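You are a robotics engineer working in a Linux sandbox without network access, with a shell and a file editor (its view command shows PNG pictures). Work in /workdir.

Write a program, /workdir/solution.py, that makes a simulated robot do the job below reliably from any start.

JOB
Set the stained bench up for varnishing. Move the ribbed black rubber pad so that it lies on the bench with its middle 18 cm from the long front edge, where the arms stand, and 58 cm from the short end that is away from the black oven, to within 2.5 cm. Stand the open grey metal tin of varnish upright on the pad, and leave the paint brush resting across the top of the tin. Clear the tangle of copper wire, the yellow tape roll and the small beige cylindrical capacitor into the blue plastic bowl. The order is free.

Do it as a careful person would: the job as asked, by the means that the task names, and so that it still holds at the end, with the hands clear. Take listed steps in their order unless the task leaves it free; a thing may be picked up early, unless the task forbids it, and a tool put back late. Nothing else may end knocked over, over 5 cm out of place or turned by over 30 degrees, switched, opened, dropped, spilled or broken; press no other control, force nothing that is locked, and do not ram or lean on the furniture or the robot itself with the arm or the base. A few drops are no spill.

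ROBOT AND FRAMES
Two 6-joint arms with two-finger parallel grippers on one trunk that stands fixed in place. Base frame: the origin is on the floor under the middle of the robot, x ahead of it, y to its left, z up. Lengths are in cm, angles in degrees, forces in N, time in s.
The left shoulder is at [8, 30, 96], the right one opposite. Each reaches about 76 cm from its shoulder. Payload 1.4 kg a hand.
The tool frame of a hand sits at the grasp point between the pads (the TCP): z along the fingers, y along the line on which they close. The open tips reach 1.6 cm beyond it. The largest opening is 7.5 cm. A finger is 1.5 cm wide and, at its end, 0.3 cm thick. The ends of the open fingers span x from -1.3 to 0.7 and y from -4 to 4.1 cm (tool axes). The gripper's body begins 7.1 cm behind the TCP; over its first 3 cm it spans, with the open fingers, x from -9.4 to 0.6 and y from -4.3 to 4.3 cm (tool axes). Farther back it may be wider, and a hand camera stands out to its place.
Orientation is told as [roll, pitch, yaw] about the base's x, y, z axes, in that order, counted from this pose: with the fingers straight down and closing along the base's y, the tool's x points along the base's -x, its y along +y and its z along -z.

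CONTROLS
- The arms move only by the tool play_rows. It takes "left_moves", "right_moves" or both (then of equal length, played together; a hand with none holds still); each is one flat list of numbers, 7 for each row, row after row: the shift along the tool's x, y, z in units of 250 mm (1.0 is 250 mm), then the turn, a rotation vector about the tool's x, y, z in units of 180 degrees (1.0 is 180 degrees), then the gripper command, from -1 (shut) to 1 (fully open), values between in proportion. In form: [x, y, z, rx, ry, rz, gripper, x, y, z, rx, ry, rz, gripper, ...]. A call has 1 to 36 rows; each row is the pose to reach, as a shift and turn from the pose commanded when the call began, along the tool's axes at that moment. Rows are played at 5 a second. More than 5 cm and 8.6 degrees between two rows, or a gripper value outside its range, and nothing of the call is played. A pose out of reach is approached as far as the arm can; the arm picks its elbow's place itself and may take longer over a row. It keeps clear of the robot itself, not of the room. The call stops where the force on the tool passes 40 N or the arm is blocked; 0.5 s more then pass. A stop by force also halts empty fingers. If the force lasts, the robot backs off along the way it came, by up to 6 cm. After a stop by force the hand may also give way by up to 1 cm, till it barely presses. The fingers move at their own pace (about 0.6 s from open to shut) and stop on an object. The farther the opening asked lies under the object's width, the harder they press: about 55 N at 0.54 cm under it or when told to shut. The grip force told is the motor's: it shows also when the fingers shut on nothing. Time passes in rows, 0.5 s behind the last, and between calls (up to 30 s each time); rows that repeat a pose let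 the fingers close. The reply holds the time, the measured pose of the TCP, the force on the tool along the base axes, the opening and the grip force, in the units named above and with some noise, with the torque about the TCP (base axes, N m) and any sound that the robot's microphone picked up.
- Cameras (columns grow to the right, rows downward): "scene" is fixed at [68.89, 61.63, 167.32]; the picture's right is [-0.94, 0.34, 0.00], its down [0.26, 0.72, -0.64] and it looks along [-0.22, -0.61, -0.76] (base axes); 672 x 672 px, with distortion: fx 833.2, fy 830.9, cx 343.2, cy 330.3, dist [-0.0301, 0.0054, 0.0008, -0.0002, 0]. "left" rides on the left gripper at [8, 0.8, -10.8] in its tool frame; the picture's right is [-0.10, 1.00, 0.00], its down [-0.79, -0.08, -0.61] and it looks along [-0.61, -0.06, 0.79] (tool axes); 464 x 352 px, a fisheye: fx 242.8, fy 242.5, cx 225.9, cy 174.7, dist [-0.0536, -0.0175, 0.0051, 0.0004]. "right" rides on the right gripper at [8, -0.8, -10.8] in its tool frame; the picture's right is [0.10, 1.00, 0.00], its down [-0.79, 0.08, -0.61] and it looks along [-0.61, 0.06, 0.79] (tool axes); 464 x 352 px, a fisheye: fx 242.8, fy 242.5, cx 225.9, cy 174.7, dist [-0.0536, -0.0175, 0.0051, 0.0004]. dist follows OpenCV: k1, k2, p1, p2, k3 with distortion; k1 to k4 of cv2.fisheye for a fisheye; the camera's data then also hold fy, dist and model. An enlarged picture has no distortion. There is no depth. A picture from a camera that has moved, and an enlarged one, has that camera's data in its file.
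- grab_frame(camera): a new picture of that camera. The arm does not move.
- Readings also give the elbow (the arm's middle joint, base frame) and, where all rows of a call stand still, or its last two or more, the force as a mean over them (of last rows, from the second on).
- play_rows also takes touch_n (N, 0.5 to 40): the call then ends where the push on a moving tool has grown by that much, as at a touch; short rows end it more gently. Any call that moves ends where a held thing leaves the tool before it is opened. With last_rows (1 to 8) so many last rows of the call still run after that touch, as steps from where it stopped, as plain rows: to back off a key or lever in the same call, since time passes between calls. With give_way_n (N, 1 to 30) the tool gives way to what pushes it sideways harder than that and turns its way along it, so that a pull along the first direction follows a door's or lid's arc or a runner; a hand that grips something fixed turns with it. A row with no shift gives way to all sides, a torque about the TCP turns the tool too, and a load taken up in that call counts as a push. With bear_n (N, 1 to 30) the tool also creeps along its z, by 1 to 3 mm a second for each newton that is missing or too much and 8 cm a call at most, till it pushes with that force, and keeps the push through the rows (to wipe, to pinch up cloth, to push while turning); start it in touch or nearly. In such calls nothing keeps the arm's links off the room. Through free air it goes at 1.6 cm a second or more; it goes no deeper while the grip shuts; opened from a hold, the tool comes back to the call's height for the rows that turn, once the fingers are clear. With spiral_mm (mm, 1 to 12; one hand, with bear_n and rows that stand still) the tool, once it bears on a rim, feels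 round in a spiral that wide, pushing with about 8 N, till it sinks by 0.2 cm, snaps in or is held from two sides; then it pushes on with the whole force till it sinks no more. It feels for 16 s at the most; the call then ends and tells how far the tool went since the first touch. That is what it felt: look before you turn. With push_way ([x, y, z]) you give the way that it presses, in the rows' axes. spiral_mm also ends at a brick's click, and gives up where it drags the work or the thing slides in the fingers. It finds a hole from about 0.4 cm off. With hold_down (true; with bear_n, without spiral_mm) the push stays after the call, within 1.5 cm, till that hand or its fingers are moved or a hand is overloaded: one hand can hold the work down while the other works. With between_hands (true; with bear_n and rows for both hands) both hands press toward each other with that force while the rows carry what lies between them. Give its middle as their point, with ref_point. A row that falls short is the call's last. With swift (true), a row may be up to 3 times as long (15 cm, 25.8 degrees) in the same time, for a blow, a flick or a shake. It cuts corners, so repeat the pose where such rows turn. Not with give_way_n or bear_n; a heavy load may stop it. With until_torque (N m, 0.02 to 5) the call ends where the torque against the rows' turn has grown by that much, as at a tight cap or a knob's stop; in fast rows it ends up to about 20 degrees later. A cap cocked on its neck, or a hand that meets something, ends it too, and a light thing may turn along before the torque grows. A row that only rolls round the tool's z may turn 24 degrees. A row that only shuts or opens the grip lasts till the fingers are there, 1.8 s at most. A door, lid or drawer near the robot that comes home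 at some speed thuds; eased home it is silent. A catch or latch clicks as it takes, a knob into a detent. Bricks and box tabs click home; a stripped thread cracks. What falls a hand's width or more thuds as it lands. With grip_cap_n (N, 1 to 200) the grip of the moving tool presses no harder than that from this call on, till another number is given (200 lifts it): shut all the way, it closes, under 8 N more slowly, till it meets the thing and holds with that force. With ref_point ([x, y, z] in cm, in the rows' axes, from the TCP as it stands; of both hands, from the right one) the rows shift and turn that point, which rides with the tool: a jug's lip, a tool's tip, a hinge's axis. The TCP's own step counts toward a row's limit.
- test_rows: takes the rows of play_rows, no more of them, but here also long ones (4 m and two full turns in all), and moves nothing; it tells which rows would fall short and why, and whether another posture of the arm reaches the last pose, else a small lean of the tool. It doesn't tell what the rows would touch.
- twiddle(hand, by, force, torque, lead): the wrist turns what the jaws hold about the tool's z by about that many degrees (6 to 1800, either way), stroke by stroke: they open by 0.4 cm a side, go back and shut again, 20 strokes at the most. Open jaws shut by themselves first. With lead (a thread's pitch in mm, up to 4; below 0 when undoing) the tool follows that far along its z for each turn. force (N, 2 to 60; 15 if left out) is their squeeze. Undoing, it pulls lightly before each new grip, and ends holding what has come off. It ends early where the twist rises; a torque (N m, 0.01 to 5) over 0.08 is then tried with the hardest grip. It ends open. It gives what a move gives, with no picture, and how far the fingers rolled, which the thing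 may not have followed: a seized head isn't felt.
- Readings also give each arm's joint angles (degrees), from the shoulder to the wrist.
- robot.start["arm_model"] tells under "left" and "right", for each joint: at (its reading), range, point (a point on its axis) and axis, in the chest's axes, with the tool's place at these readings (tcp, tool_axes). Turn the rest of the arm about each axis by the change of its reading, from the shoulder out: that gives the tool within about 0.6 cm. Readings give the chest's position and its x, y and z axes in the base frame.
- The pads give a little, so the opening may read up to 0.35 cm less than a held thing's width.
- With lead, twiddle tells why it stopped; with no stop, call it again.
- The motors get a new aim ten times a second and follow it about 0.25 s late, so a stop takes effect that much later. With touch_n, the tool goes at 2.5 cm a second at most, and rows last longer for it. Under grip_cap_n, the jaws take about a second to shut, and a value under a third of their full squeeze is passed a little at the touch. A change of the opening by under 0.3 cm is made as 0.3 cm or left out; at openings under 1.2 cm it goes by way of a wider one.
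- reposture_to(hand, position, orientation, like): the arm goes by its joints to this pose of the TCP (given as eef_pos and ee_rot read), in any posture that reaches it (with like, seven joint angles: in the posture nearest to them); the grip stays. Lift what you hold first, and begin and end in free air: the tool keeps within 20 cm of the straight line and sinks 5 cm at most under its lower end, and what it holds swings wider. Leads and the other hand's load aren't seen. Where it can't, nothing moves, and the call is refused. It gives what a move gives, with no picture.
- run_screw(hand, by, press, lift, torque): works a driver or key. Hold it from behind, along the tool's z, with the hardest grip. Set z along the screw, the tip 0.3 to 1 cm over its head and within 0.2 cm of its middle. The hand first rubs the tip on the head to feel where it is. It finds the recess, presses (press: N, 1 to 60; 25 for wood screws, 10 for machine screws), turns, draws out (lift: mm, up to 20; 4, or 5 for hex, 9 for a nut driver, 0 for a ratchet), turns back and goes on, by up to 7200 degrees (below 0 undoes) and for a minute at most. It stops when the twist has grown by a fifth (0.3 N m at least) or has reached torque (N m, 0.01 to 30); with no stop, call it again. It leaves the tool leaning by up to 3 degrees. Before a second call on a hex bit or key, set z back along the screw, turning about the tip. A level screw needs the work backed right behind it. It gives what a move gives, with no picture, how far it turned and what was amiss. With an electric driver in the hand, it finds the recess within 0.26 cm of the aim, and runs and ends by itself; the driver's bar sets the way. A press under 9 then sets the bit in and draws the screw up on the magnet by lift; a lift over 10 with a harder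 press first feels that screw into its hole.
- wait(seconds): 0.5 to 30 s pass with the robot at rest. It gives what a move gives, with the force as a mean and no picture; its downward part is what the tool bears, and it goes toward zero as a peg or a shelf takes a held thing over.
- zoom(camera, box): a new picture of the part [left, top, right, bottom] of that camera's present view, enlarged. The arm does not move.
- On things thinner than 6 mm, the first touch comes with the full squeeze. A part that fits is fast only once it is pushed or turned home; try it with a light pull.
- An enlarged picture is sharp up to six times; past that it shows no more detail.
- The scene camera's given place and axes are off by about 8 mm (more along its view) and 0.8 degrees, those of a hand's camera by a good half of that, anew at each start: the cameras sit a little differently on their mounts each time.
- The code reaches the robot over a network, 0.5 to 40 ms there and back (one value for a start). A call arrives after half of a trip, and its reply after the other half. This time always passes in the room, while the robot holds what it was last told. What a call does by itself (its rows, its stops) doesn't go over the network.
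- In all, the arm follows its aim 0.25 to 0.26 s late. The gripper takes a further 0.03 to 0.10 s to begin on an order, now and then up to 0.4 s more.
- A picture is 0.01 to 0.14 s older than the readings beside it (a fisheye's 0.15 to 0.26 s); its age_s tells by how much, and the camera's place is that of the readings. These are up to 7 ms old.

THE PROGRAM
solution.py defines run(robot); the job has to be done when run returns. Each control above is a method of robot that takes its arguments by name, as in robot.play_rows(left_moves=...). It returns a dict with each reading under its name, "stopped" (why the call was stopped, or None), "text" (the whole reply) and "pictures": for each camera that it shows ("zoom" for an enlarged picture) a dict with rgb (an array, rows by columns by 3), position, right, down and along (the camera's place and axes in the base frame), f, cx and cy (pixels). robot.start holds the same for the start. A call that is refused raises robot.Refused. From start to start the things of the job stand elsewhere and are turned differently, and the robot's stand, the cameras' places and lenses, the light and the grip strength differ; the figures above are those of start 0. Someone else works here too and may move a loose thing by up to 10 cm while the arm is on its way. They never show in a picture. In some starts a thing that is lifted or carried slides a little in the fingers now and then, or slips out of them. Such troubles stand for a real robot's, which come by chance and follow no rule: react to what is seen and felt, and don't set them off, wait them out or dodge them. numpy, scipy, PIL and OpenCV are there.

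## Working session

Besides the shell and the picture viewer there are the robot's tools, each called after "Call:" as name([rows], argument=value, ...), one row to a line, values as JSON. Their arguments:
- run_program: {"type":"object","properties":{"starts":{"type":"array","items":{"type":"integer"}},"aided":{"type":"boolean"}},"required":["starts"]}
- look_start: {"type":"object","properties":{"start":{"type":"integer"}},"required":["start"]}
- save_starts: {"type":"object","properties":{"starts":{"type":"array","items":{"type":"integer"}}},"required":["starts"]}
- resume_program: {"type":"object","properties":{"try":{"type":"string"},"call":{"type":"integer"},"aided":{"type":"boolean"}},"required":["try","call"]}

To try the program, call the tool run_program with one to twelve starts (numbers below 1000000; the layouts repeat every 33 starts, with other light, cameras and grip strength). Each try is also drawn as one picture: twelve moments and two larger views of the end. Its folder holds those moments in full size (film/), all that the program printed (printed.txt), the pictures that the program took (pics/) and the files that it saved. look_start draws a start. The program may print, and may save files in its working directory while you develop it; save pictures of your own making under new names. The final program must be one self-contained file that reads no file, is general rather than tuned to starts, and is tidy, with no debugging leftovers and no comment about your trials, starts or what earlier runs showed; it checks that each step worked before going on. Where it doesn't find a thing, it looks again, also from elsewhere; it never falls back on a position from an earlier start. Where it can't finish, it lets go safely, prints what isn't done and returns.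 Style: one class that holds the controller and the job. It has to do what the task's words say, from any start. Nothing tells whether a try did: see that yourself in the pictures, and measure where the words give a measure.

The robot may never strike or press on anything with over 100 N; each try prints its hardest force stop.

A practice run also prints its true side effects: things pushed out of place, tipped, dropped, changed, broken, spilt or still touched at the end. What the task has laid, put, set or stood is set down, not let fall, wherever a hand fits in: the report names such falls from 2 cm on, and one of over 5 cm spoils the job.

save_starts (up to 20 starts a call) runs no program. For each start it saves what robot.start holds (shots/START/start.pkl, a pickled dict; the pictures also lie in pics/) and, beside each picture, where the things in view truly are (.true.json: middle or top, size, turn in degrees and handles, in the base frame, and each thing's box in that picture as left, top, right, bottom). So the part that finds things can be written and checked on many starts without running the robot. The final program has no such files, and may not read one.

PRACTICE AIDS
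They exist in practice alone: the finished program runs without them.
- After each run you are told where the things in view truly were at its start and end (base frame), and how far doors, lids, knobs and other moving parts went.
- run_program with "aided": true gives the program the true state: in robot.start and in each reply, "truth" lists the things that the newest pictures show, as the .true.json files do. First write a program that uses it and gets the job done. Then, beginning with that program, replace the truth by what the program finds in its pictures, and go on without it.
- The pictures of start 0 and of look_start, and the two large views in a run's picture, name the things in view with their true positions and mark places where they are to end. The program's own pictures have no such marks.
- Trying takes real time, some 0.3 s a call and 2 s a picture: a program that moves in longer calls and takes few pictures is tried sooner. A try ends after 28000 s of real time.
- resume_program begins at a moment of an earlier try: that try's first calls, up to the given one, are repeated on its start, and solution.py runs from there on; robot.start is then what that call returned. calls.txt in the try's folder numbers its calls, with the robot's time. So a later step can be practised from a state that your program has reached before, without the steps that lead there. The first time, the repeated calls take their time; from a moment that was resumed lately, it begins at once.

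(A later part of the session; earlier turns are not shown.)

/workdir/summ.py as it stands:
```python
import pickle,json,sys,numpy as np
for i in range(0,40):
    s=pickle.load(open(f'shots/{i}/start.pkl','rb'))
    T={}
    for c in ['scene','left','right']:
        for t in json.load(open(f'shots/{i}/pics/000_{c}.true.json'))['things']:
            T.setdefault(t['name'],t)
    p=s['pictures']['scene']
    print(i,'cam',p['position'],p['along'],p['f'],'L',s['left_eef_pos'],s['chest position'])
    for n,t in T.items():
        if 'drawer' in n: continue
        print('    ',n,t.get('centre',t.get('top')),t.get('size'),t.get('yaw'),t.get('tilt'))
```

View /workdir/dev/m0.png

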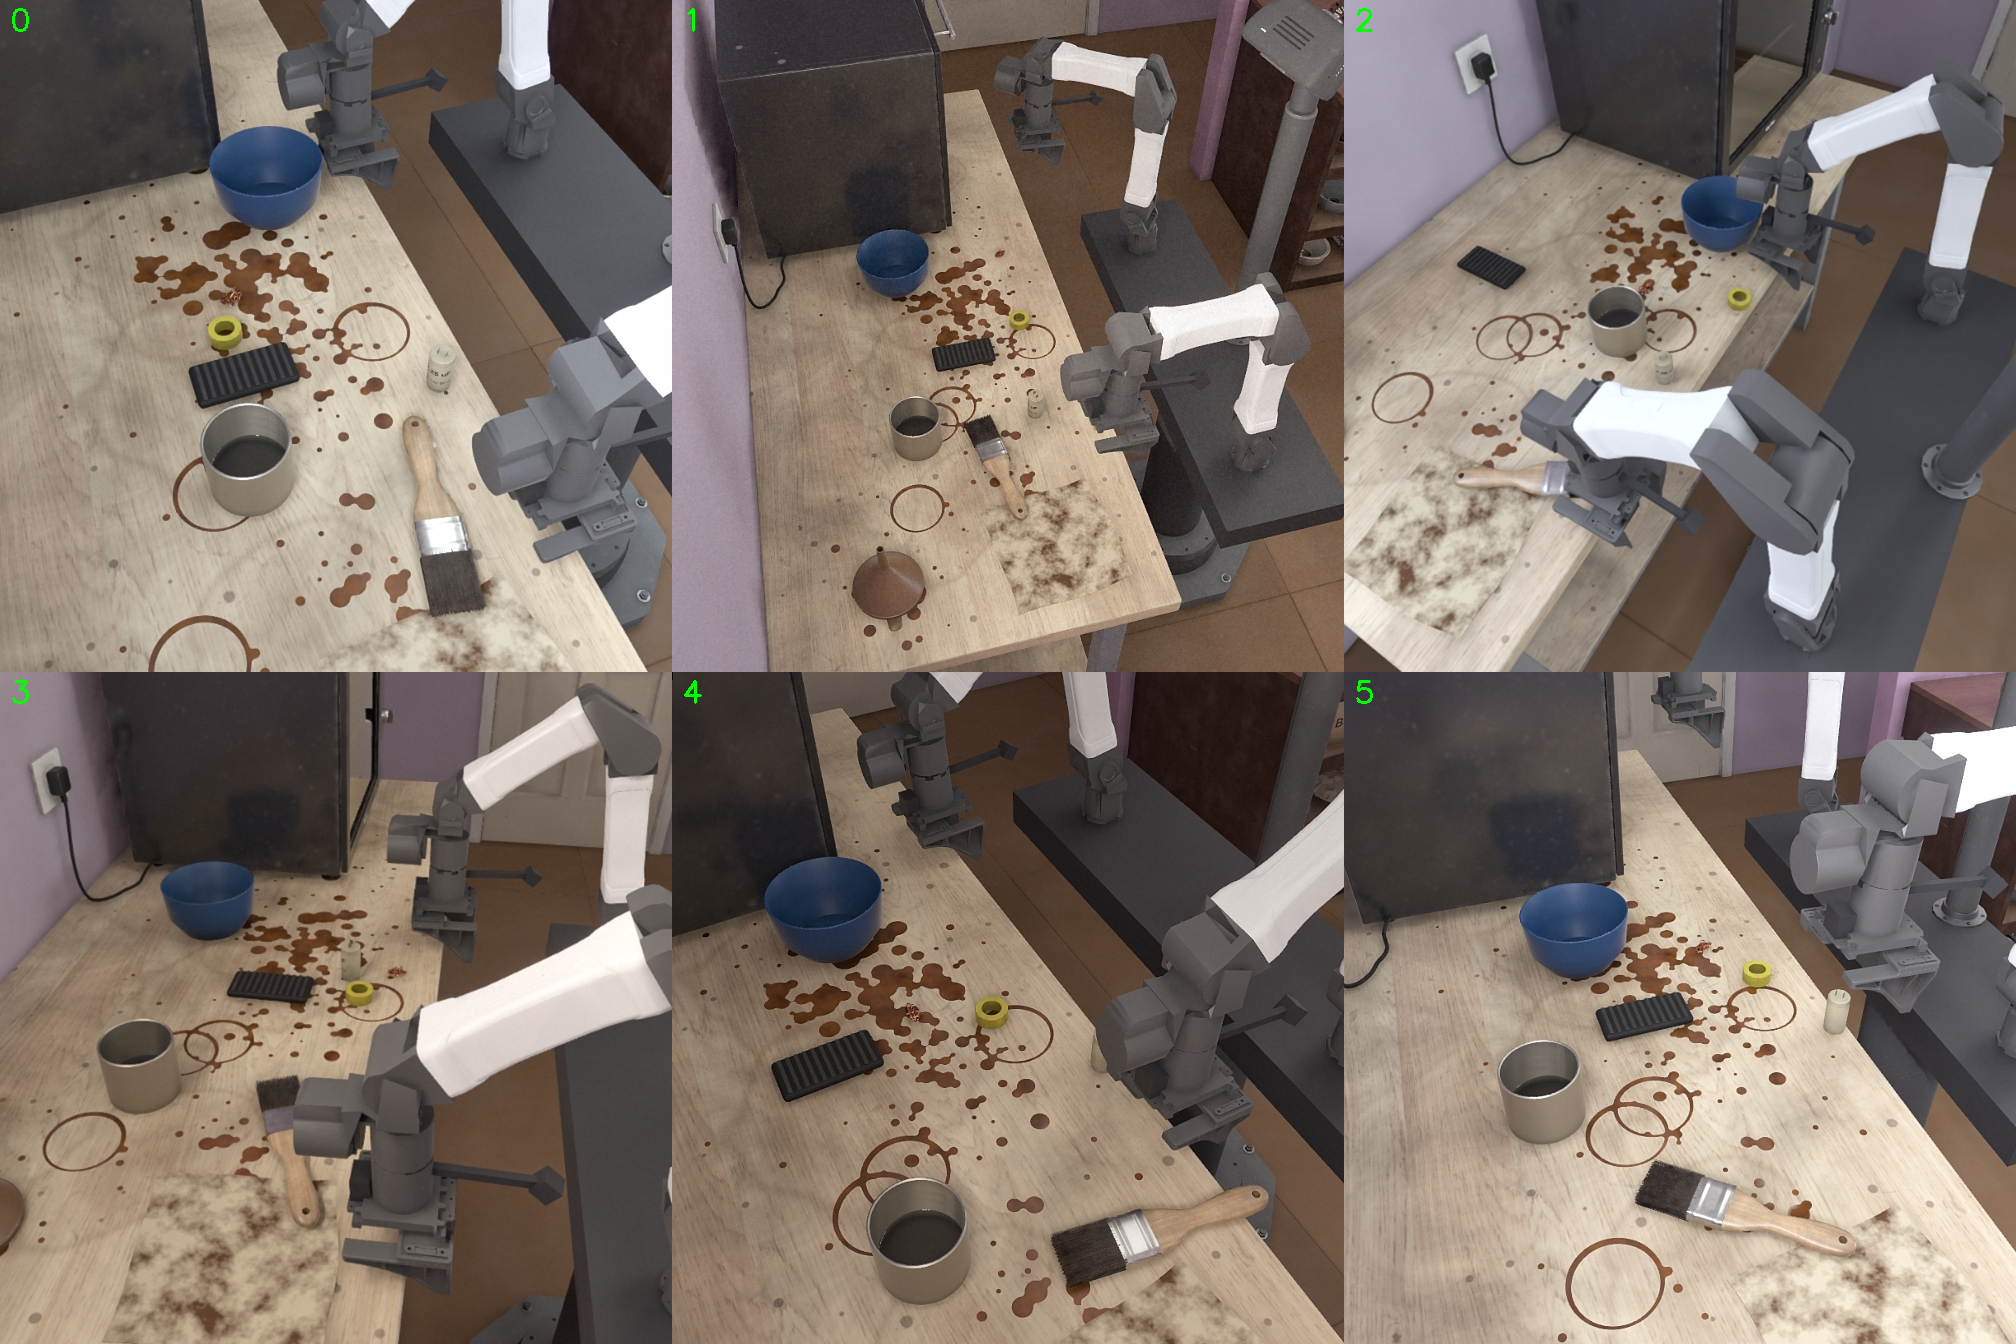

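View /workdir/dev/m1.png

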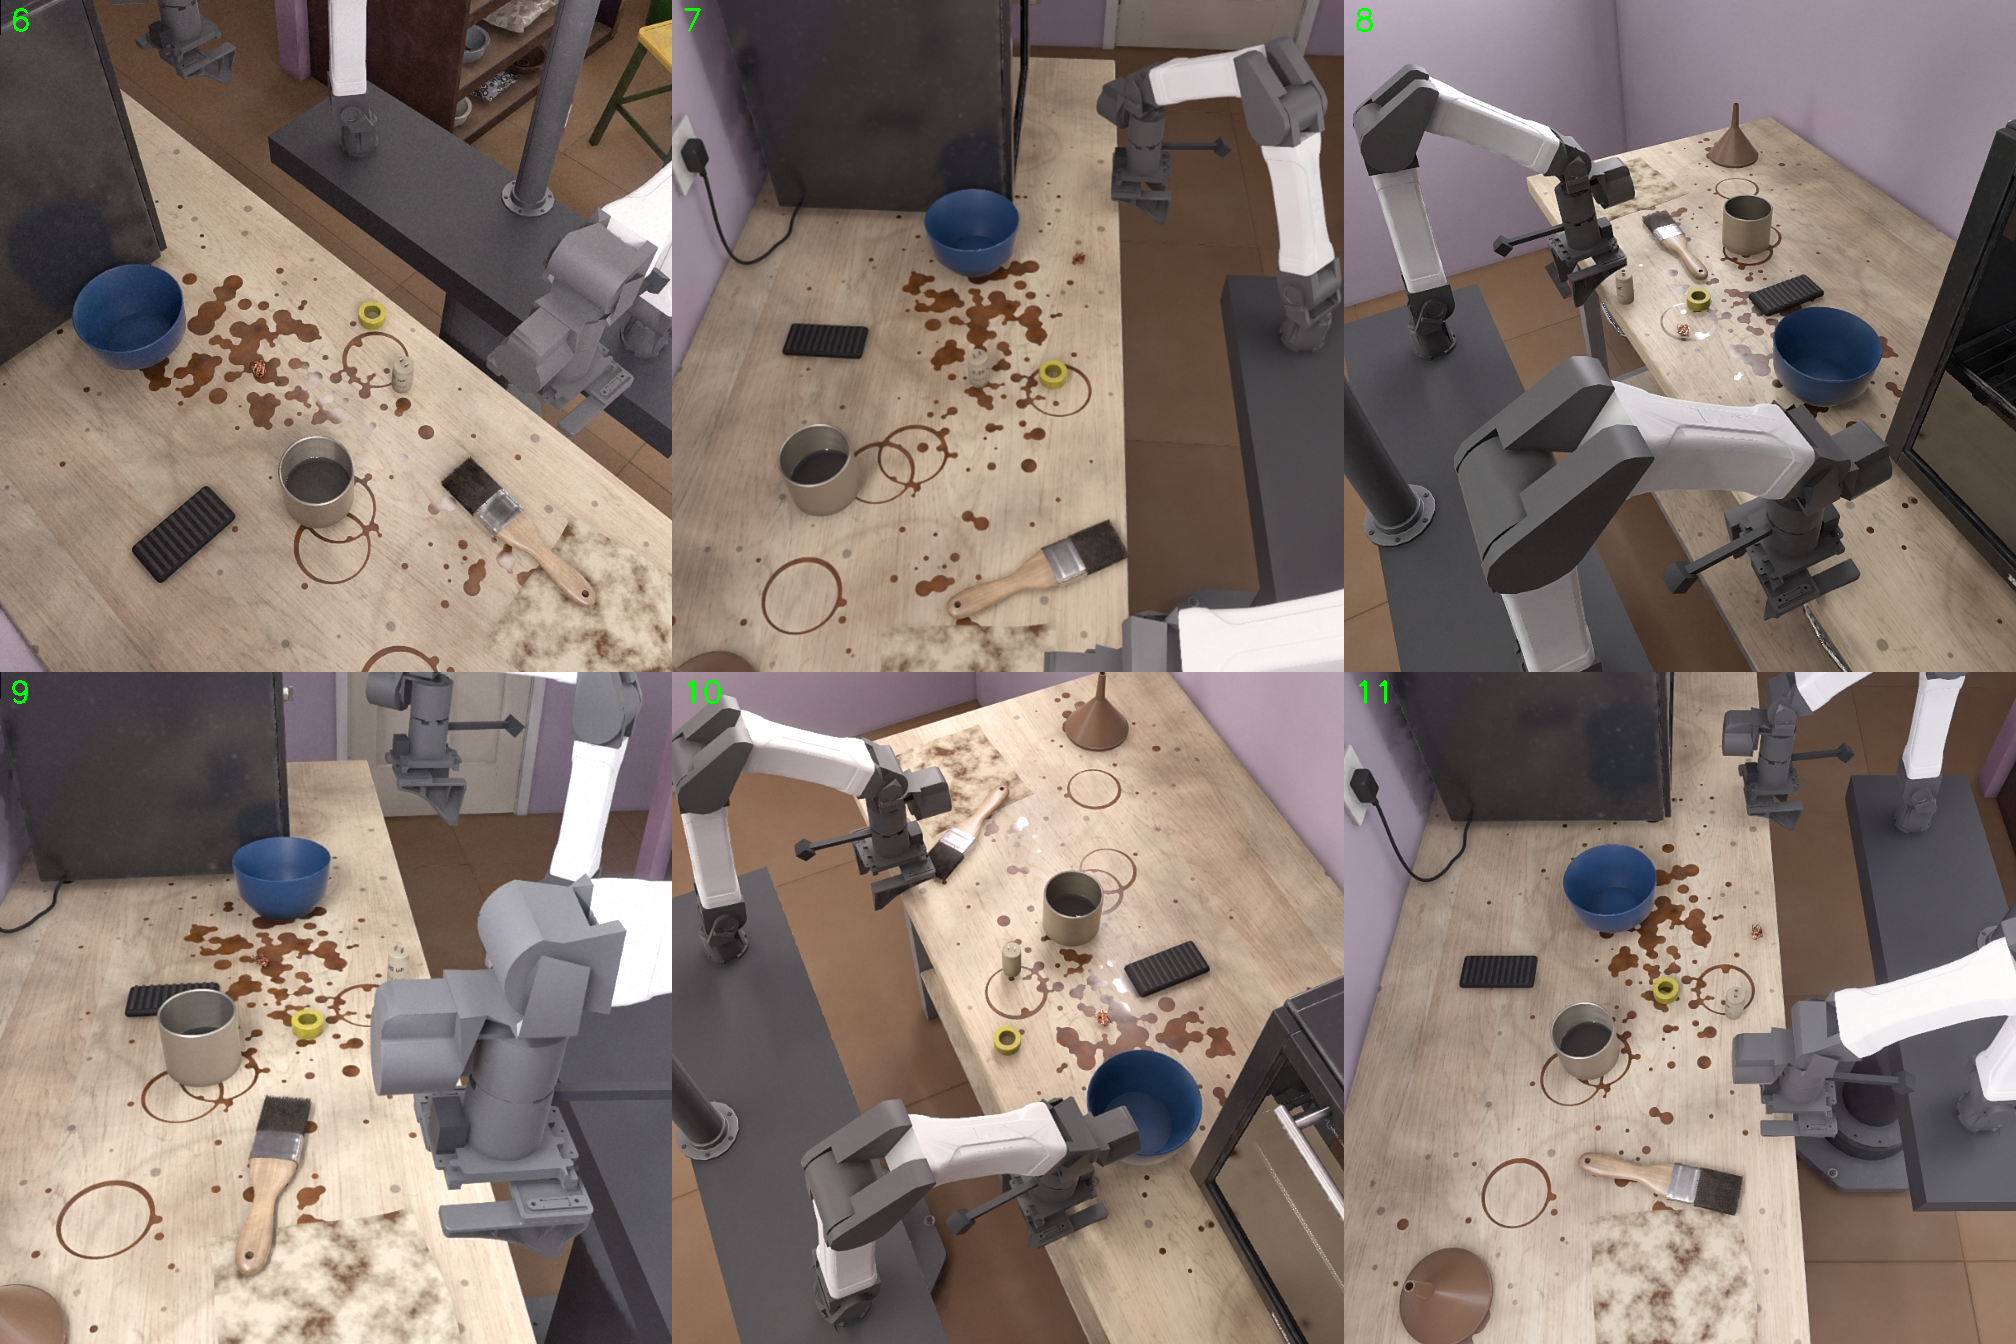

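View /workdir/dev/m3.png

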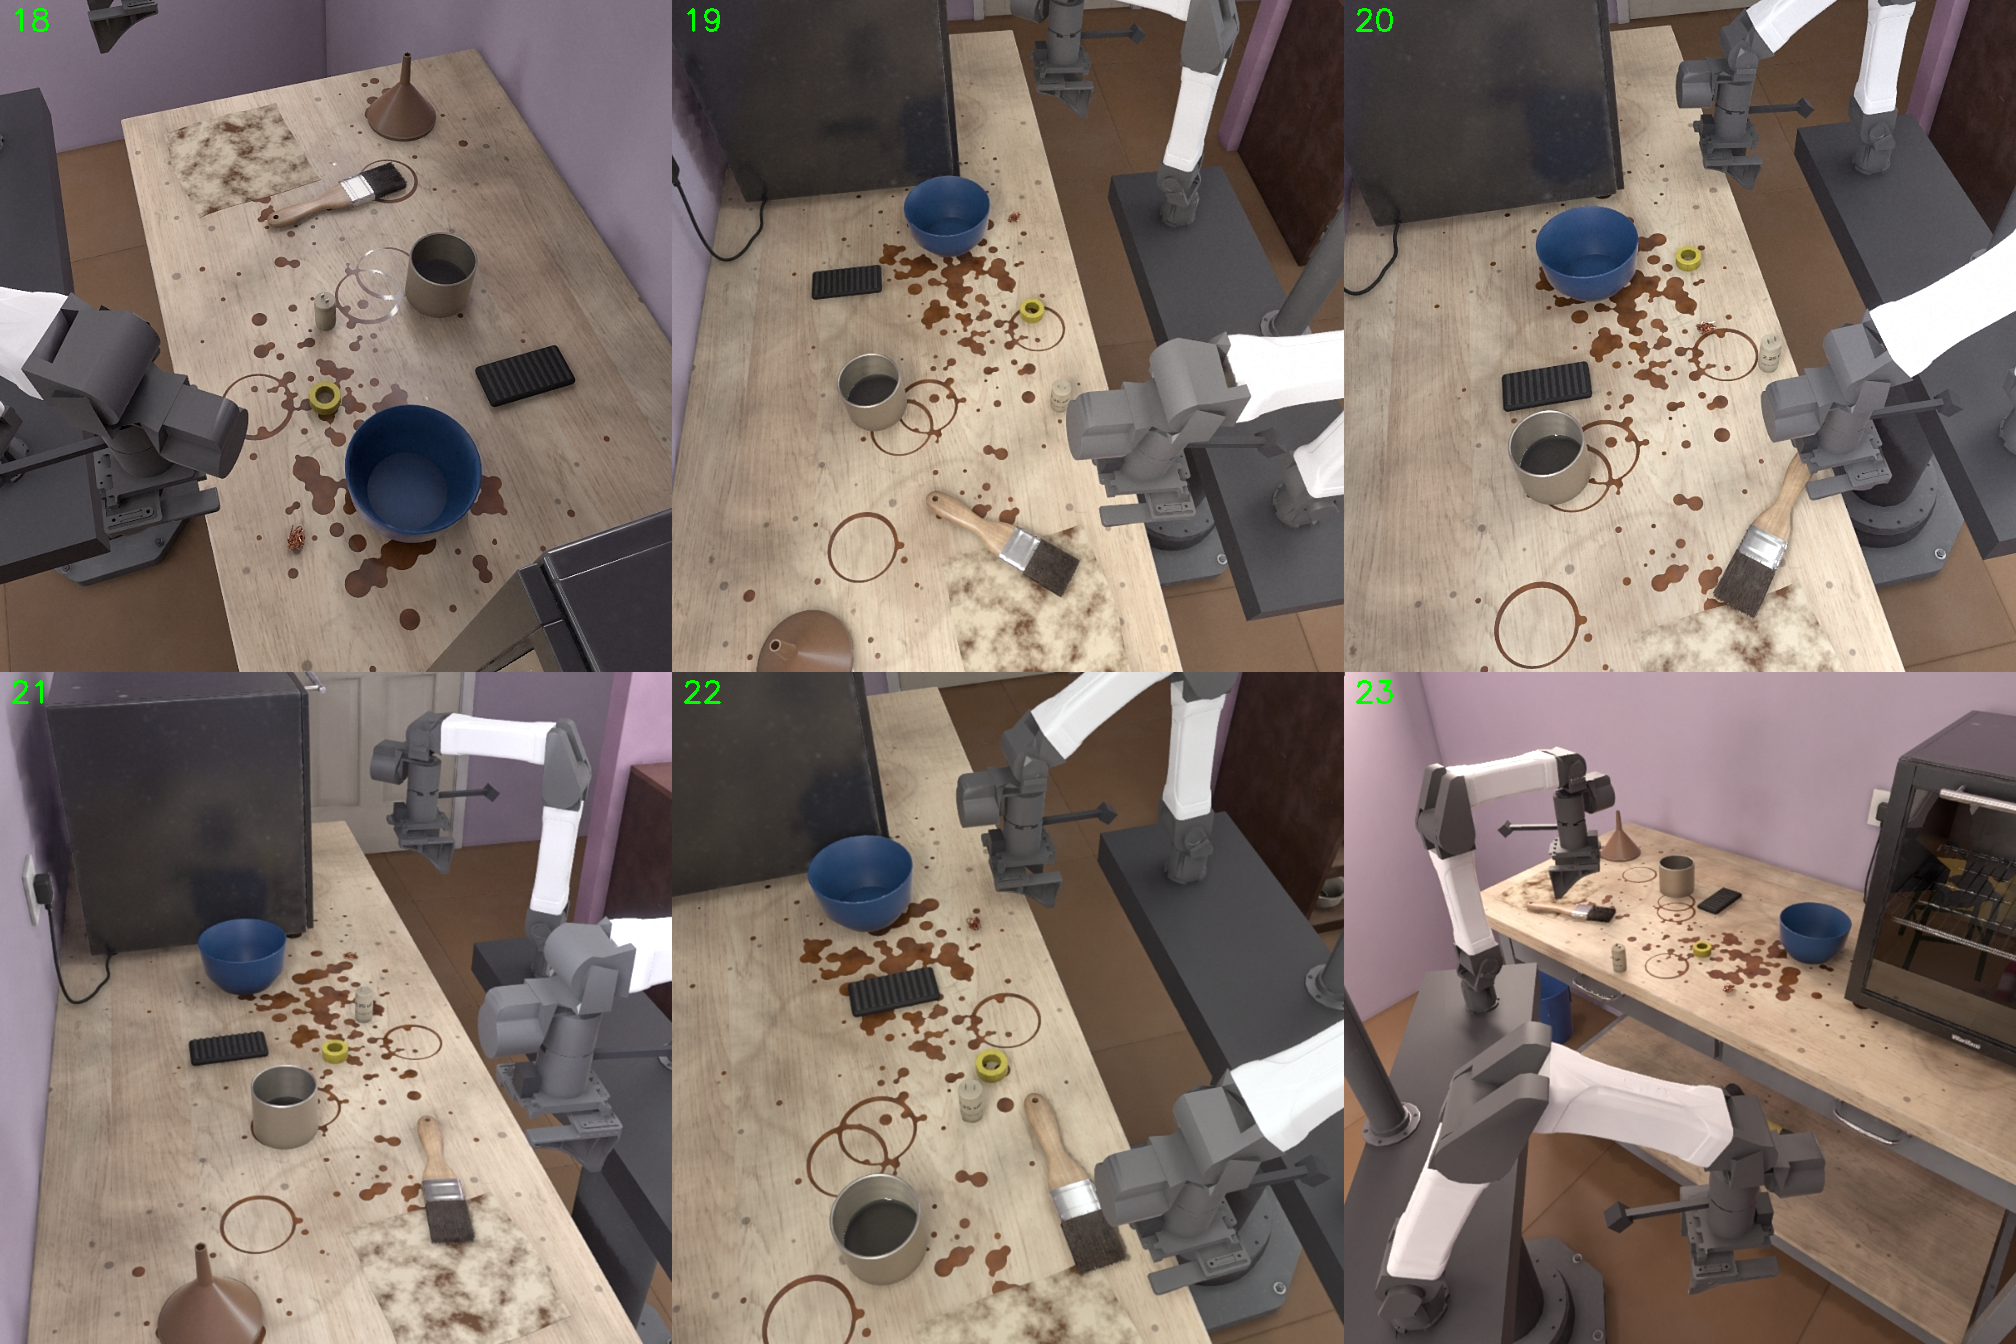

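```bash
cd /workdir; python3 summ.py | grep -A14 "^23 cam"; python3 summ.py | grep -A12 "^18 cam"; python3 summ.py | grep "^[0-9]"; python3 summ.py | grep "^ " | sed 's/\[.*//' | sort | uniq -c
```

```text
23 cam [ 34.04 -62.64 157.88] [ 0.1087  0.7613 -0.6392] 561.6 L [23.7, 46.31, 103.44] [-0.01, 0.01, 95.99]
     copper wire wad [55.5, 21.4, 90.5] [3.2, 2.2, 1.1] 64.0 0
     canopy blue [76.2, 32.7, 90.4] [7.6, 7.6] -97.0 None
     yellow tape roll [52.7, 35.6, 90.9] [4.0, 4.0, 1.8] 102.0 0
     spent capacitor [34.7, 32.0, 92.7] [2.8, 2.8, 5.5] -59.0 0
     rubber pad [60.8, 56.7, 90.7] [12.0, 6.0, 1.4] -135.0 0
     varnishing bench top [72.3, 37.0, 90.0] [148.8, 63.8] -45.0 None
     varnish tin [51.2, 65.2, 93.7] [9.0, 9.0, 7.5] -48.0 0
     paint brush [24.2, 57.0, 90.8] [22.0, 5.1, 1.7] -22.0 1
     cotton rag [18.8, 68.5, 90.1] None None None
24 cam [ 62.66  73.4  170.56] [-0.1832 -0.628  -0.7564] 776.9 L [31.54, 30.2, 103.27] [-0.0, -0.0, 95.99]
     copper wire wad [40.3, 7.4, 90.5] [3.2, 2.2, 1.1] -35.0 0
     yellow tape roll [45.4, -0.2, 90.9] [4.0, 4.0, 1.8] -3.0 0
     spent capacitor [53.1, 20.5, 92.7] [2.8, 2.8, 5.5] -88.0 0
     rubber pad [71.1, 16.3, 90.7] [12.0, 6.0, 1.4] 180.0 0
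18 cam [ 37.93 -74.67 171.97] [ 0.153   0.5082 -0.8476] 705.1 L [30.61, 30.24, 103.3] [-0.01, -0.0, 95.99]
     copper wire wad [39.4, -51.8, 90.5] [3.2, 2.2, 1.1] -110.0 0
     canopy blue [53.4, -50.2, 90.4] [7.6, 7.6] -107.0 None
     yellow tape roll [47.5, -35.9, 90.9] [4.0, 4.0, 1.8] 141.0 0
     spent capacitor [51.0, -24.5, 92.7] [2.8, 2.8, 5.5] 108.0 0
     rubber pad [73.3, -40.4, 90.7] [12.0, 6.0, 1.4] 180.0 0
     varnishing bench top [62.3, -50.0, 90.0] [148.8, 63.8] -90.0 None
     varnish tin [67.5, -24.1, 93.7] [9.0, 9.0, 7.5] 103.0 0
     paint brush [59.1, -3.7, 90.8] [22.0, 5.1, 1.7] 9.0 0
     cotton rag [46.7, 10.2, 90.1] None None None
     blue fan canopy [53.4, -50.2, 94.0] [15.0, 14.3, 8.0] -107.0 0
19 cam [ 51.66  54.57 176.87] [-0.08   -0.5543 -0.8285] 629.4 L [30.38, 29.82, 103.27] [-0.0, -0.01, 95.99]
     copper wire wad [38.9, -29.3, 90.5] [3.2, 2.2, 1.1] 59.0 0
0 cam [ 68.89  61.63 167.32] [-0.2204 -0.6056 -0.7646] 833.2 L [30.74, 29.85, 88.45] [-0.01, 0.01, 96.01]
1 cam [ 71.1  106.68 223.81] [-0.1612 -0.6445 -0.7474] 874.0 L [30.53, 30.25, 103.31] [-0.01, 0.01, 96.01]
2 cam [ 10.36  51.35 168.45] [ 0.3055 -0.5283 -0.7922] 588.6 L [30.77, 29.76, 88.46] [0.01, 0.01, 96.0]
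3 cam [ 33.39  76.61 152.82] [ 0.1332 -0.7974 -0.5885] 754.5 L [30.92, 30.33, 88.64] [0.01, -0.0, 95.99]
4 cam [ 72.72  69.29 162.89] [-0.3189 -0.6183 -0.7183] 809.4 L [30.23, 30.0, 89.05] [0.0, 0.01, 96.01]
5 cam [ 74.07  84.49 155.77] [-0.2466 -0.7244 -0.6438] 753.4 L [30.42, 30.09, 103.3] [-0.0, 0.01, 96.0]
6 cam [ 81.94  45.2  182.57] [-0.3979 -0.399  -0.8261] 776.7 L [30.59, 29.94, 103.32] [-0.0, -0.01, 96.03]
7 cam [ 45.13  51.33 177.51] [ 0.0466 -0.6538 -0.7552] 769.5 L [30.71, 29.9, 88.45] [-0.02, 0.01, 96.02]
8 cam [  9.31 -53.89 157.18] [ 0.3554  0.6464 -0.6752] 608.2 L [30.27, 29.88, 88.92] [-0.0, 0.01, 96.0]
9 cam [ 48.94  68.07 151.99] [-0.055  -0.7991 -0.5987] 787.5 L [30.56, 29.89, 103.31] [-0.02, 0.02, 96.01]
10 cam [ 16.26 -60.1  203.  ] [ 0.2035  0.4685 -0.8597] 874.0 L [30.71, 30.03, 88.52] [0.02, -0.01, 95.99]
11 cam [ 49.39  62.98 177.47] [-3.000e-04 -4.920e-01 -8.706e-01] 638.9 L [30.61, 30.22, 88.53] [-0.01, 0.02, 95.99]
12 cam [ 87.51 -36.88 177.15] [-0.3431  0.43   -0.8351] 721.5 L [30.68, 30.07, 88.5] [-0.0, -0.01, 96.01]
13 cam [ 68.6   80.56 165.28] [-0.3063 -0.6403 -0.7044] 800.3 L [30.57, 30.07, 103.22] [0.0, -0.01, 95.99]
14 cam [ 53.53  93.25 163.25] [-0.0264 -0.7114 -0.7023] 686.9 L [30.55, 30.02, 103.3] [-0.01, 0.01, 96.0]
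15 cam [ 17.58 -49.69 180.91] [ 0.2537  0.5266 -0.8114] 773.2 L [30.73, 30.06, 103.21] [0.01, 0.01, 96.0]
16 cam [ 11.03 -71.47 207.72] [ 0.2056  0.508  -0.8365] 788.5 L [30.96, 29.95, 103.29] [-0.01, -0.01, 95.98]
17 cam [ 63.05  59.35 169.76] [-0.1597 -0.616  -0.7714] 700.7 L [30.56, 30.01, 103.3] [-0.01, -0.01, 95.98]
18 cam [ 37.93 -74.67 171.97] [ 0.153   0.5082 -0.8476] 705.1 L [30.61, 30.24, 103.3] [-0.01, -0.0, 95.99]
19 cam [ 51.66  54.57 176.87] [-0.08   -0.5543 -0.8285] 629.4 L [30.38, 29.82, 103.27] [-0.0, -0.01, 95.99]
20 cam [ 61.01  69.14 171.53] [-0.1291 -0.606  -0.7849] 718.4 L [30.66, 29.82, 88.49] [0.01, -0.0, 96.0]
21 cam [ 72.93  95.51 171.25] [-0.1829 -0.8015 -0.5693] 874.0 L [30.58, 30.14, 103.31] [-0.0, -0.0, 96.0]
22 cam [ 59.1   55.   167.57] [-0.1673 -0.616  -0.7698] 738.0 L [30.56, 29.8, 88.44] [0.0, 0.0, 95.99]
23 cam [ 34.04 -62.64 157.88] [ 0.1087  0.7613 -0.6392] 561.6 L [23.7, 46.31, 103.44] [-0.01, 0.01, 95.99]
24 cam [ 62.66  73.4  170.56] [-0.1832 -0.628  -0.7564] 776.9 L [31.54, 30.2, 103.27] [-0.0, -0.0, 95.99]
25 cam [ 27.89  58.06 176.77] [ 0.1485 -0.4847 -0.862 ] 727.5 L [30.72, 30.03, 88.84] [0.0, -0.02, 95.98]
26 cam [ 12.7   57.78 165.17] [ 0.3056 -0.6122 -0.7293] 668.6 L [30.5, 30.01, 88.43] [-0.01, 0.01, 96.0]
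27 cam [ 71.56  57.11 159.15] [-0.2684 -0.6749 -0.6874] 831.0 L [30.72, 30.01, 103.3] [0.0, -0.01, 95.99]
28 cam [ 59.98  51.45 174.46] [-0.1603 -0.5248 -0.836 ] 735.5 L [30.59, 30.01, 103.33] [-0.01, 0.01, 95.99]
29 cam [ 61.37  69.45 152.69] [-0.2005 -0.7647 -0.6124] 755.6 L [30.51, 29.92, 103.33] [-0.0, -0.0, 96.0]
30 cam [ 24.8  -45.38 175.66] [ 0.1871  0.5079 -0.8408] 636.7 L [30.57, 30.14, 88.93] [0.01, -0.0, 96.0]
31 cam [ 71.34  73.83 155.59] [-0.3267 -0.6986 -0.6366] 801.4 L [30.65, 29.79, 88.5] [-0.0, 0.0, 95.98]
32 cam [ 70.3  65.3 168.7] [-0.2688 -0.5564 -0.7862] 665.7 L [30.29, 29.98, 103.17] [0.01, 0.02, 95.98]
33 cam [ 39.28 -53.42 170.03] [ 0.1049  0.6001 -0.793 ] 728.4 L [30.73, 29.86, 88.47] [0.01, 0.0, 96.0]
34 cam [  2.47 -44.46 176.92] [ 0.4098  0.385  -0.8269] 585.6 L [30.54, 29.99, 103.27] [-0.01, 0.01, 96.01]
35 cam [ 81.2   61.15 163.53] [-0.3505 -0.6365 -0.6871] 669.8 L [30.75, 29.96, 88.48] [-0.0, 0.0, 96.0]
36 cam [ 33.79  72.72 158.78] [ 0.1271 -0.7493 -0.6499] 746.4 L [30.9, 29.98, 88.61] [0.0, -0.03, 96.0]
37 cam [ 84.83  66.16 159.16] [-0.4695 -0.5772 -0.6681] 769.5 L [30.4, 30.04, 89.15] [0.01, 0.0, 96.0]
38 cam [ -4.11 -88.35 189.6 ] [ 0.2993  0.6673 -0.682 ] 853.2 L [30.41, 30.03, 103.3] [-0.02, -0.02, 96.01]
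39 cam [ 68.44  52.03 183.58] [-0.2011 -0.4388 -0.8758] 745.6 L [30.6, 30.02, 103.28] [-0.01, -0.01, 95.99]
     25      blue fan canopy 
     35      canopy blue 
     40      copper wire wad 
     39      cotton rag 
     33      drying oven door 
      1      drying oven temperature dial 
     10      drying oven timer dial 
     40      paint brush 
     40      rubber pad 
     40      spent capacitor 
     40      varnish tin 
     40      varnishing bench top 
     40      yellow tape roll 
```

```bash
cd /workdir; cat > dev/kin.py <<'E'
import numpy as np,pickle,json,cv2
from scipy.spatial.transform import Rotation as Rot
def rotv(v): return cv2.Rodrigues(np.asarray(v,float))[0]
R0=np.diag([-1.,1,-1])
def R_of(rpy): return Rot.from_euler('xyz',rpy,degrees=True).as_matrix()@R0
class Arm:
    def __init__(s,start,side):
        m=start['arm_model'][side]; k=[0,1,3,4,5,6]
        s.at=np.radians(m['at'])[k]; s.rng=np.radians(m['range'])[k]
        s.pt=np.array(m['point'])[k]+start['chest position']; s.ax=np.array(m['axis'])[k]
        s.ax/=np.linalg.norm(s.ax,axis=1)[:,None]
        s.tcp=np.array(m['tcp'])+start['chest position']; s.R=np.array(m['tool_axes']).T
    def fk(s,q):
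        R=np.eye(3);t=np.zeros(3);P=[];A=[]
        for i in range(6):
            p=R@s.pt[i]+t;a=R@s.ax[i];P.append(p);A.append(a)
            Q=rotv(a*(q[i]-s.at[i]));R=Q@R;t=Q@(t-p)+p
        return R@s.tcp+t,R@s.R,np.array(P),np.array(A)
    def ik(s,p,R,q=None):
        q=s.at.copy() if q is None else q.copy()
        for it in range(60):
            p1,R1,P,A=s.fk(q)
            e=np.r_[p-p1,20*cv2.Rodrigues(R@R1.T)[0].ravel()]
            if np.linalg.norm(e)<0.02: return q,True
            J=np.vstack([np.cross(A,p1-P).T,20*A.T])
            d=J.T@np.linalg.solve(J@J.T+1.0*np.eye(6),e)
            d*=min(1,0.4/np.abs(d).max())
            q=np.clip(q+d,s.rng[:,0],s.rng[:,1])
        return q,False
def load(i): return pickle.load(open(f'/workdir/shots/{i}/start.pkl','rb'))
def truth(i):
    T={}
    for c in ['scene','left','right']:
        for t in json.load(open(f'/workdir/shots/{i}/pics/000_{c}.true.json'))['things']: T.setdefault(t['name'],t)
    return T
def proj(p,X):
    X=np.atleast_2d(X)-p['position'];c=X@np.array([p['right'],p['down'],p['along']]).T
    K=np.array([[p['f'],0,p['cx']],[0,p.get('fy',p['f']),p['cy']],[0,0,1]])
    if p.get('model')=='fisheye': return cv2.fisheye.projectPoints(c[:,None],np.zeros(3),np.zeros(3),K,p['dist'])[0][:,0]
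    return cv2.projectPoints(c,np.zeros(3),np.zeros(3),K,p.get('dist',np.zeros(5)))[0][:,0]
E
cat > dev/t1.py <<'E'
from kin import *
s=load(0);a=Arm(s,'left')
for yaw in (0,45,90,115):
  for pitch in (0,10,20,30,40,50,60,70):
    R=rotv([0,-np.radians(pitch),0])@rotv([0,0,np.radians(yaw)])@R0
    ok=[];q=None
    for r in np.arange(20,90,0.5):
        q1,o=a.ik(np.array([6+r,30,91.5]),R,q)
        if o: ok.append(r);q=q1
    cam=R@[8,.8,-10.8]
    print(yaw,pitch,min(ok) if ok else None,max(ok) if ok else None,'cam z',round(cam[2],1),np.degrees(q).round() if q is not None else '')
ims=[]
for i,side in ((9,'left'),(21,'left'),(3,'left'),(23,'right'),(8,'right'),(0,'left')):
    s=load(i);p=s['pictures']['scene'];im=p['rgb'][:,:,::-1].copy()
    a=Arm(s,side);t,R,P,A=a.fk(a.at)
    pts=np.vstack([t,t+R@[0,4,1.6],t+R@[0,-4,1.6],s['pictures'][side]['position'],t+R@[-9.4,4.3,-7.1],t+R@[-9.4,-4.3,-7.1],P[3:]])
    uv=proj(p,pts);c=uv[3:6].mean(0).astype(int)
    im=cv2.copyMakeBorder(im,200,200,200,200,0);im=cv2.resize(im[c[1]:c[1]+400,c[0]:c[0]+400],None,fx=1.6,fy=1.6,interpolation=cv2.INTER_CUBIC)
    for k,u in enumerate(uv): cv2.circle(im,tuple(((u-c+200)*1.6).astype(int).tolist()),3,(0,255,0) if k!=3 else (0,0,255),-1)
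    ims.append(im)
cv2.imwrite('/workdir/dev/a.png',np.vstack([np.hstack(ims[:3]),np.hstack(ims[3:])]))
E
cd dev; python3 t1.py
```

```text
0 0 20.0 44.0 cam z 10.8 [ 0. 55. 39. 86. 90.  0.]
0 10 20.0 49.0 cam z 9.2 [ 0. 60. 29. 81. 90.  0.]
0 20 20.0 53.5 cam z 7.4 [ 0. 61. 27. 72. 90.  0.]
0 30 20.0 58.0 cam z 5.4 [ 0. 62. 28. 60. 90.  0.]
0 40 20.0 62.5 cam z 3.1 [ 0. 64. 28. 48. 90.  0.]
0 50 20.0 67.0 cam z 0.8 [ 0. 69. 24. 37. 90.  0.]
0 60 20.0 71.0 cam z -1.5 [ 0. 77. 15. 28. 90.  0.]
0 70 26.5 74.0 cam z -3.8 [ 0. 78. 21. 11. 90. -0.]
45 0 20.0 45.5 cam z 10.8 [-4. 56. 36. 87. 90. 41.]
45 10 20.0 50.5 cam z 9.6 [-3. 62. 25. 83. 89. 42.]
45 20 20.0 55.0 cam z 8.0 [-3. 64. 23. 73. 89. 42.]
45 30 20.0 59.5 cam z 6.2 [-3. 65. 23. 62. 88. 42.]
45 40 20.0 64.0 cam z 4.3 [-3. 69. 21. 51. 88. 43.]
45 50 20.0 68.0 cam z 2.2 [-3. 70. 24. 36. 88. 43.]
45 60 20.0 71.5 cam z 0.0 [-3. 73. 26. 22. 87. 43.]
45 70 28.5 74.5 cam z -2.2 [-3. 78. 22.  9. 87. 44.]
90 0 20.0 48.5 cam z 10.8 [-5. 56. 37. 87. 90. 85.]
90 10 20.0 53.5 cam z 10.5 [-5. 61. 28. 81. 89. 85.]
90 20 20.0 58.0 cam z 9.9 [-5. 63. 27. 70. 88. 85.]
90 30 20.0 62.5 cam z 9.0 [-5. 65. 26. 58. 88. 86.]
90 40 20.0 67.0 cam z 7.8 [-4. 73. 16. 51. 87. 87.]
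90 50 20.0 70.5 cam z 6.3 [-4. 73. 24. 33. 87. 87.]
90 60 25.5 73.5 cam z 4.7 [-4. 76. 24. 19. 86. 88.]
90 70 32.0 75.5 cam z 2.9 [-4. 79. 28.  3. 86. 89.]
115 0 20.0 50.5 cam z 10.8 [ -5.  57.  35.  88.  90. 110.]
115 10 20.0 55.5 cam z 11.1 [ -4.  62.  28.  81.  89. 111.]
115 20 20.0 60.0 cam z 11.1 [ -4.  63.  28.  69.  89. 111.]
115 30 20.0 64.5 cam z 10.7 [ -4.  67.  25.  58.  88. 111.]
115 40 20.0 68.5 cam z 10.0 [ -4.  70.  25.  45.  87. 112.]
115 50 20.0 72.0 cam z 9.0 [ -4.  74.  24.  32.  87. 112.]
115 60 29.5 74.5 cam z 7.7 [ -4.  76.  28.  16.  87. 113.]
115 70 33.0 76.5 cam z 6.2 [ -4.  83.  23.   4.  86. 114.]
```

View /workdir/dev/a.png

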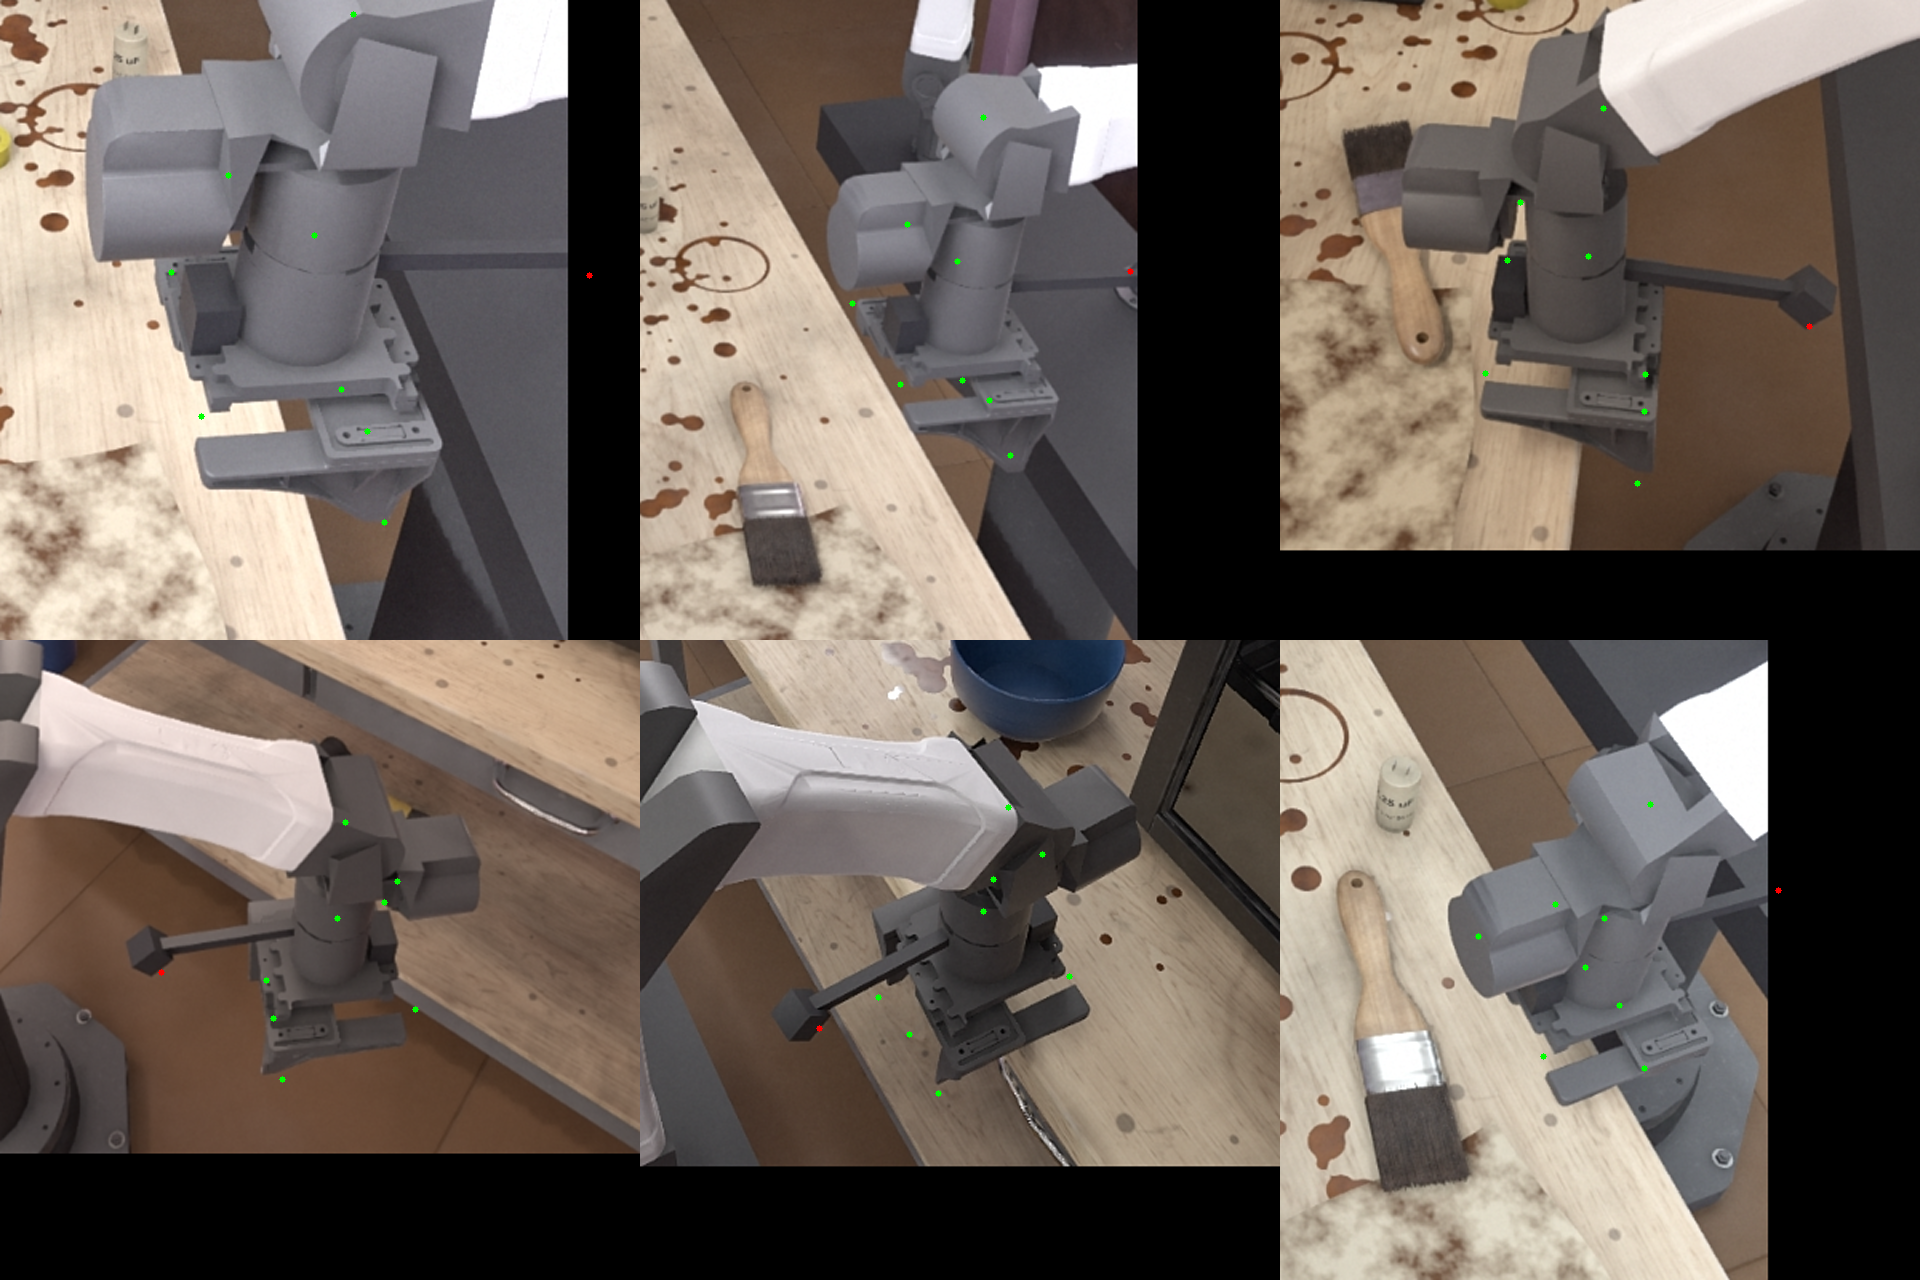

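```bash
cd /workdir; cat > solution.py <<'E'
import numpy as np, cv2, pickle, os, time, sys
from scipy.spatial.transform import Rotation as Rot
R0=np.diag([-1.,1,-1])
def R_of(rpy): return Rot.from_euler('xyz',rpy,degrees=True).as_matrix()@R0
def rotv(v): return cv2.Rodrigues(np.asarray(v,float))[0]
def run(robot):
    print(os.getcwd(), os.path.exists('/workdir/dev/kin.py'), sys.version, [m for m in dir(robot) if m[0]!='_'])
    log=[]; st=[robot.start]
    def call(n,**k):
        t=time.time(); r=getattr(robot,n)(**k); log.append((n,k,r)); 
        if len(log)<8: print(n,round(time.time()-t,2),[x for x in r if x!='text'],list(r.get('pictures',{})),'\n',r['text'])
        if 'left_eef_pos' in r: st[0]=r
        return r
    def move(side,p,R,g=1):
        p0=np.array(st[0][side+'_eef_pos']);Ra=R_of(st[0][side+'_ee_rot'])
        d=Ra.T@(np.array(p)-p0);w=cv2.Rodrigues(Ra.T@R)[0].ravel()
        n=int(max(np.linalg.norm(d)/3,np.degrees(np.linalg.norm(w))/6))+1
        rows=[]
        for i in list(range(1,n+1))+[n,n]: rows+=list(d*i/n/25)+list(w*i/n/np.pi)+[g]
        r=call('play_rows',**{side+'_moves':[float(x) for x in rows]})
        print(side,p,'->',r[side+'_eef_pos'],r[side+'_ee_rot'],r[side+'_ft_force'],r['stopped'])
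    def ori(az,pitch,yaw=0): return rotv([0,0,np.radians(az)])@rotv([0,-np.radians(pitch),0])@rotv([0,0,np.radians(yaw)])@R0
    move('left',[29,30,110],R0);move('right',[29,-30,110],R0)
    move('left',[15,52,112],ori(65,0));move('right',[15,-52,112],ori(-65,0))
    call('grab_frame',camera='scene')
    for y in (0,224,448):
        for x in (0,224,448): call('zoom',camera='scene',box=[x,y,x+224,y+224])
    for side,sg in (('left',1),('right',-1)):
        for p,o in [([32,40*sg,112],(20*sg,0,0)),([45,30*sg,115],(0,0,0)),([45,10*sg,115],(-27*sg,0,0)),([55,10*sg,115],(-22*sg,20,0)),([62,10*sg,112],(-20*sg,40,0)),([50,10*sg,105],(-24*sg,20,45)),([50,10*sg,105],(-24*sg,20,-45)),([50,10*sg,105],(-24*sg,20,-90)),([45,15*sg,102],(-24*sg,0,0)),([32,40*sg,112],(20*sg,0,0)),([15,52*sg,112],(65*sg,0,0))]:
            move(side,p,ori(*o)); call('grab_frame',camera=side)
        
    pickle.dump(log,open('log.pkl','wb'))
E
```

```text
(no output)
```

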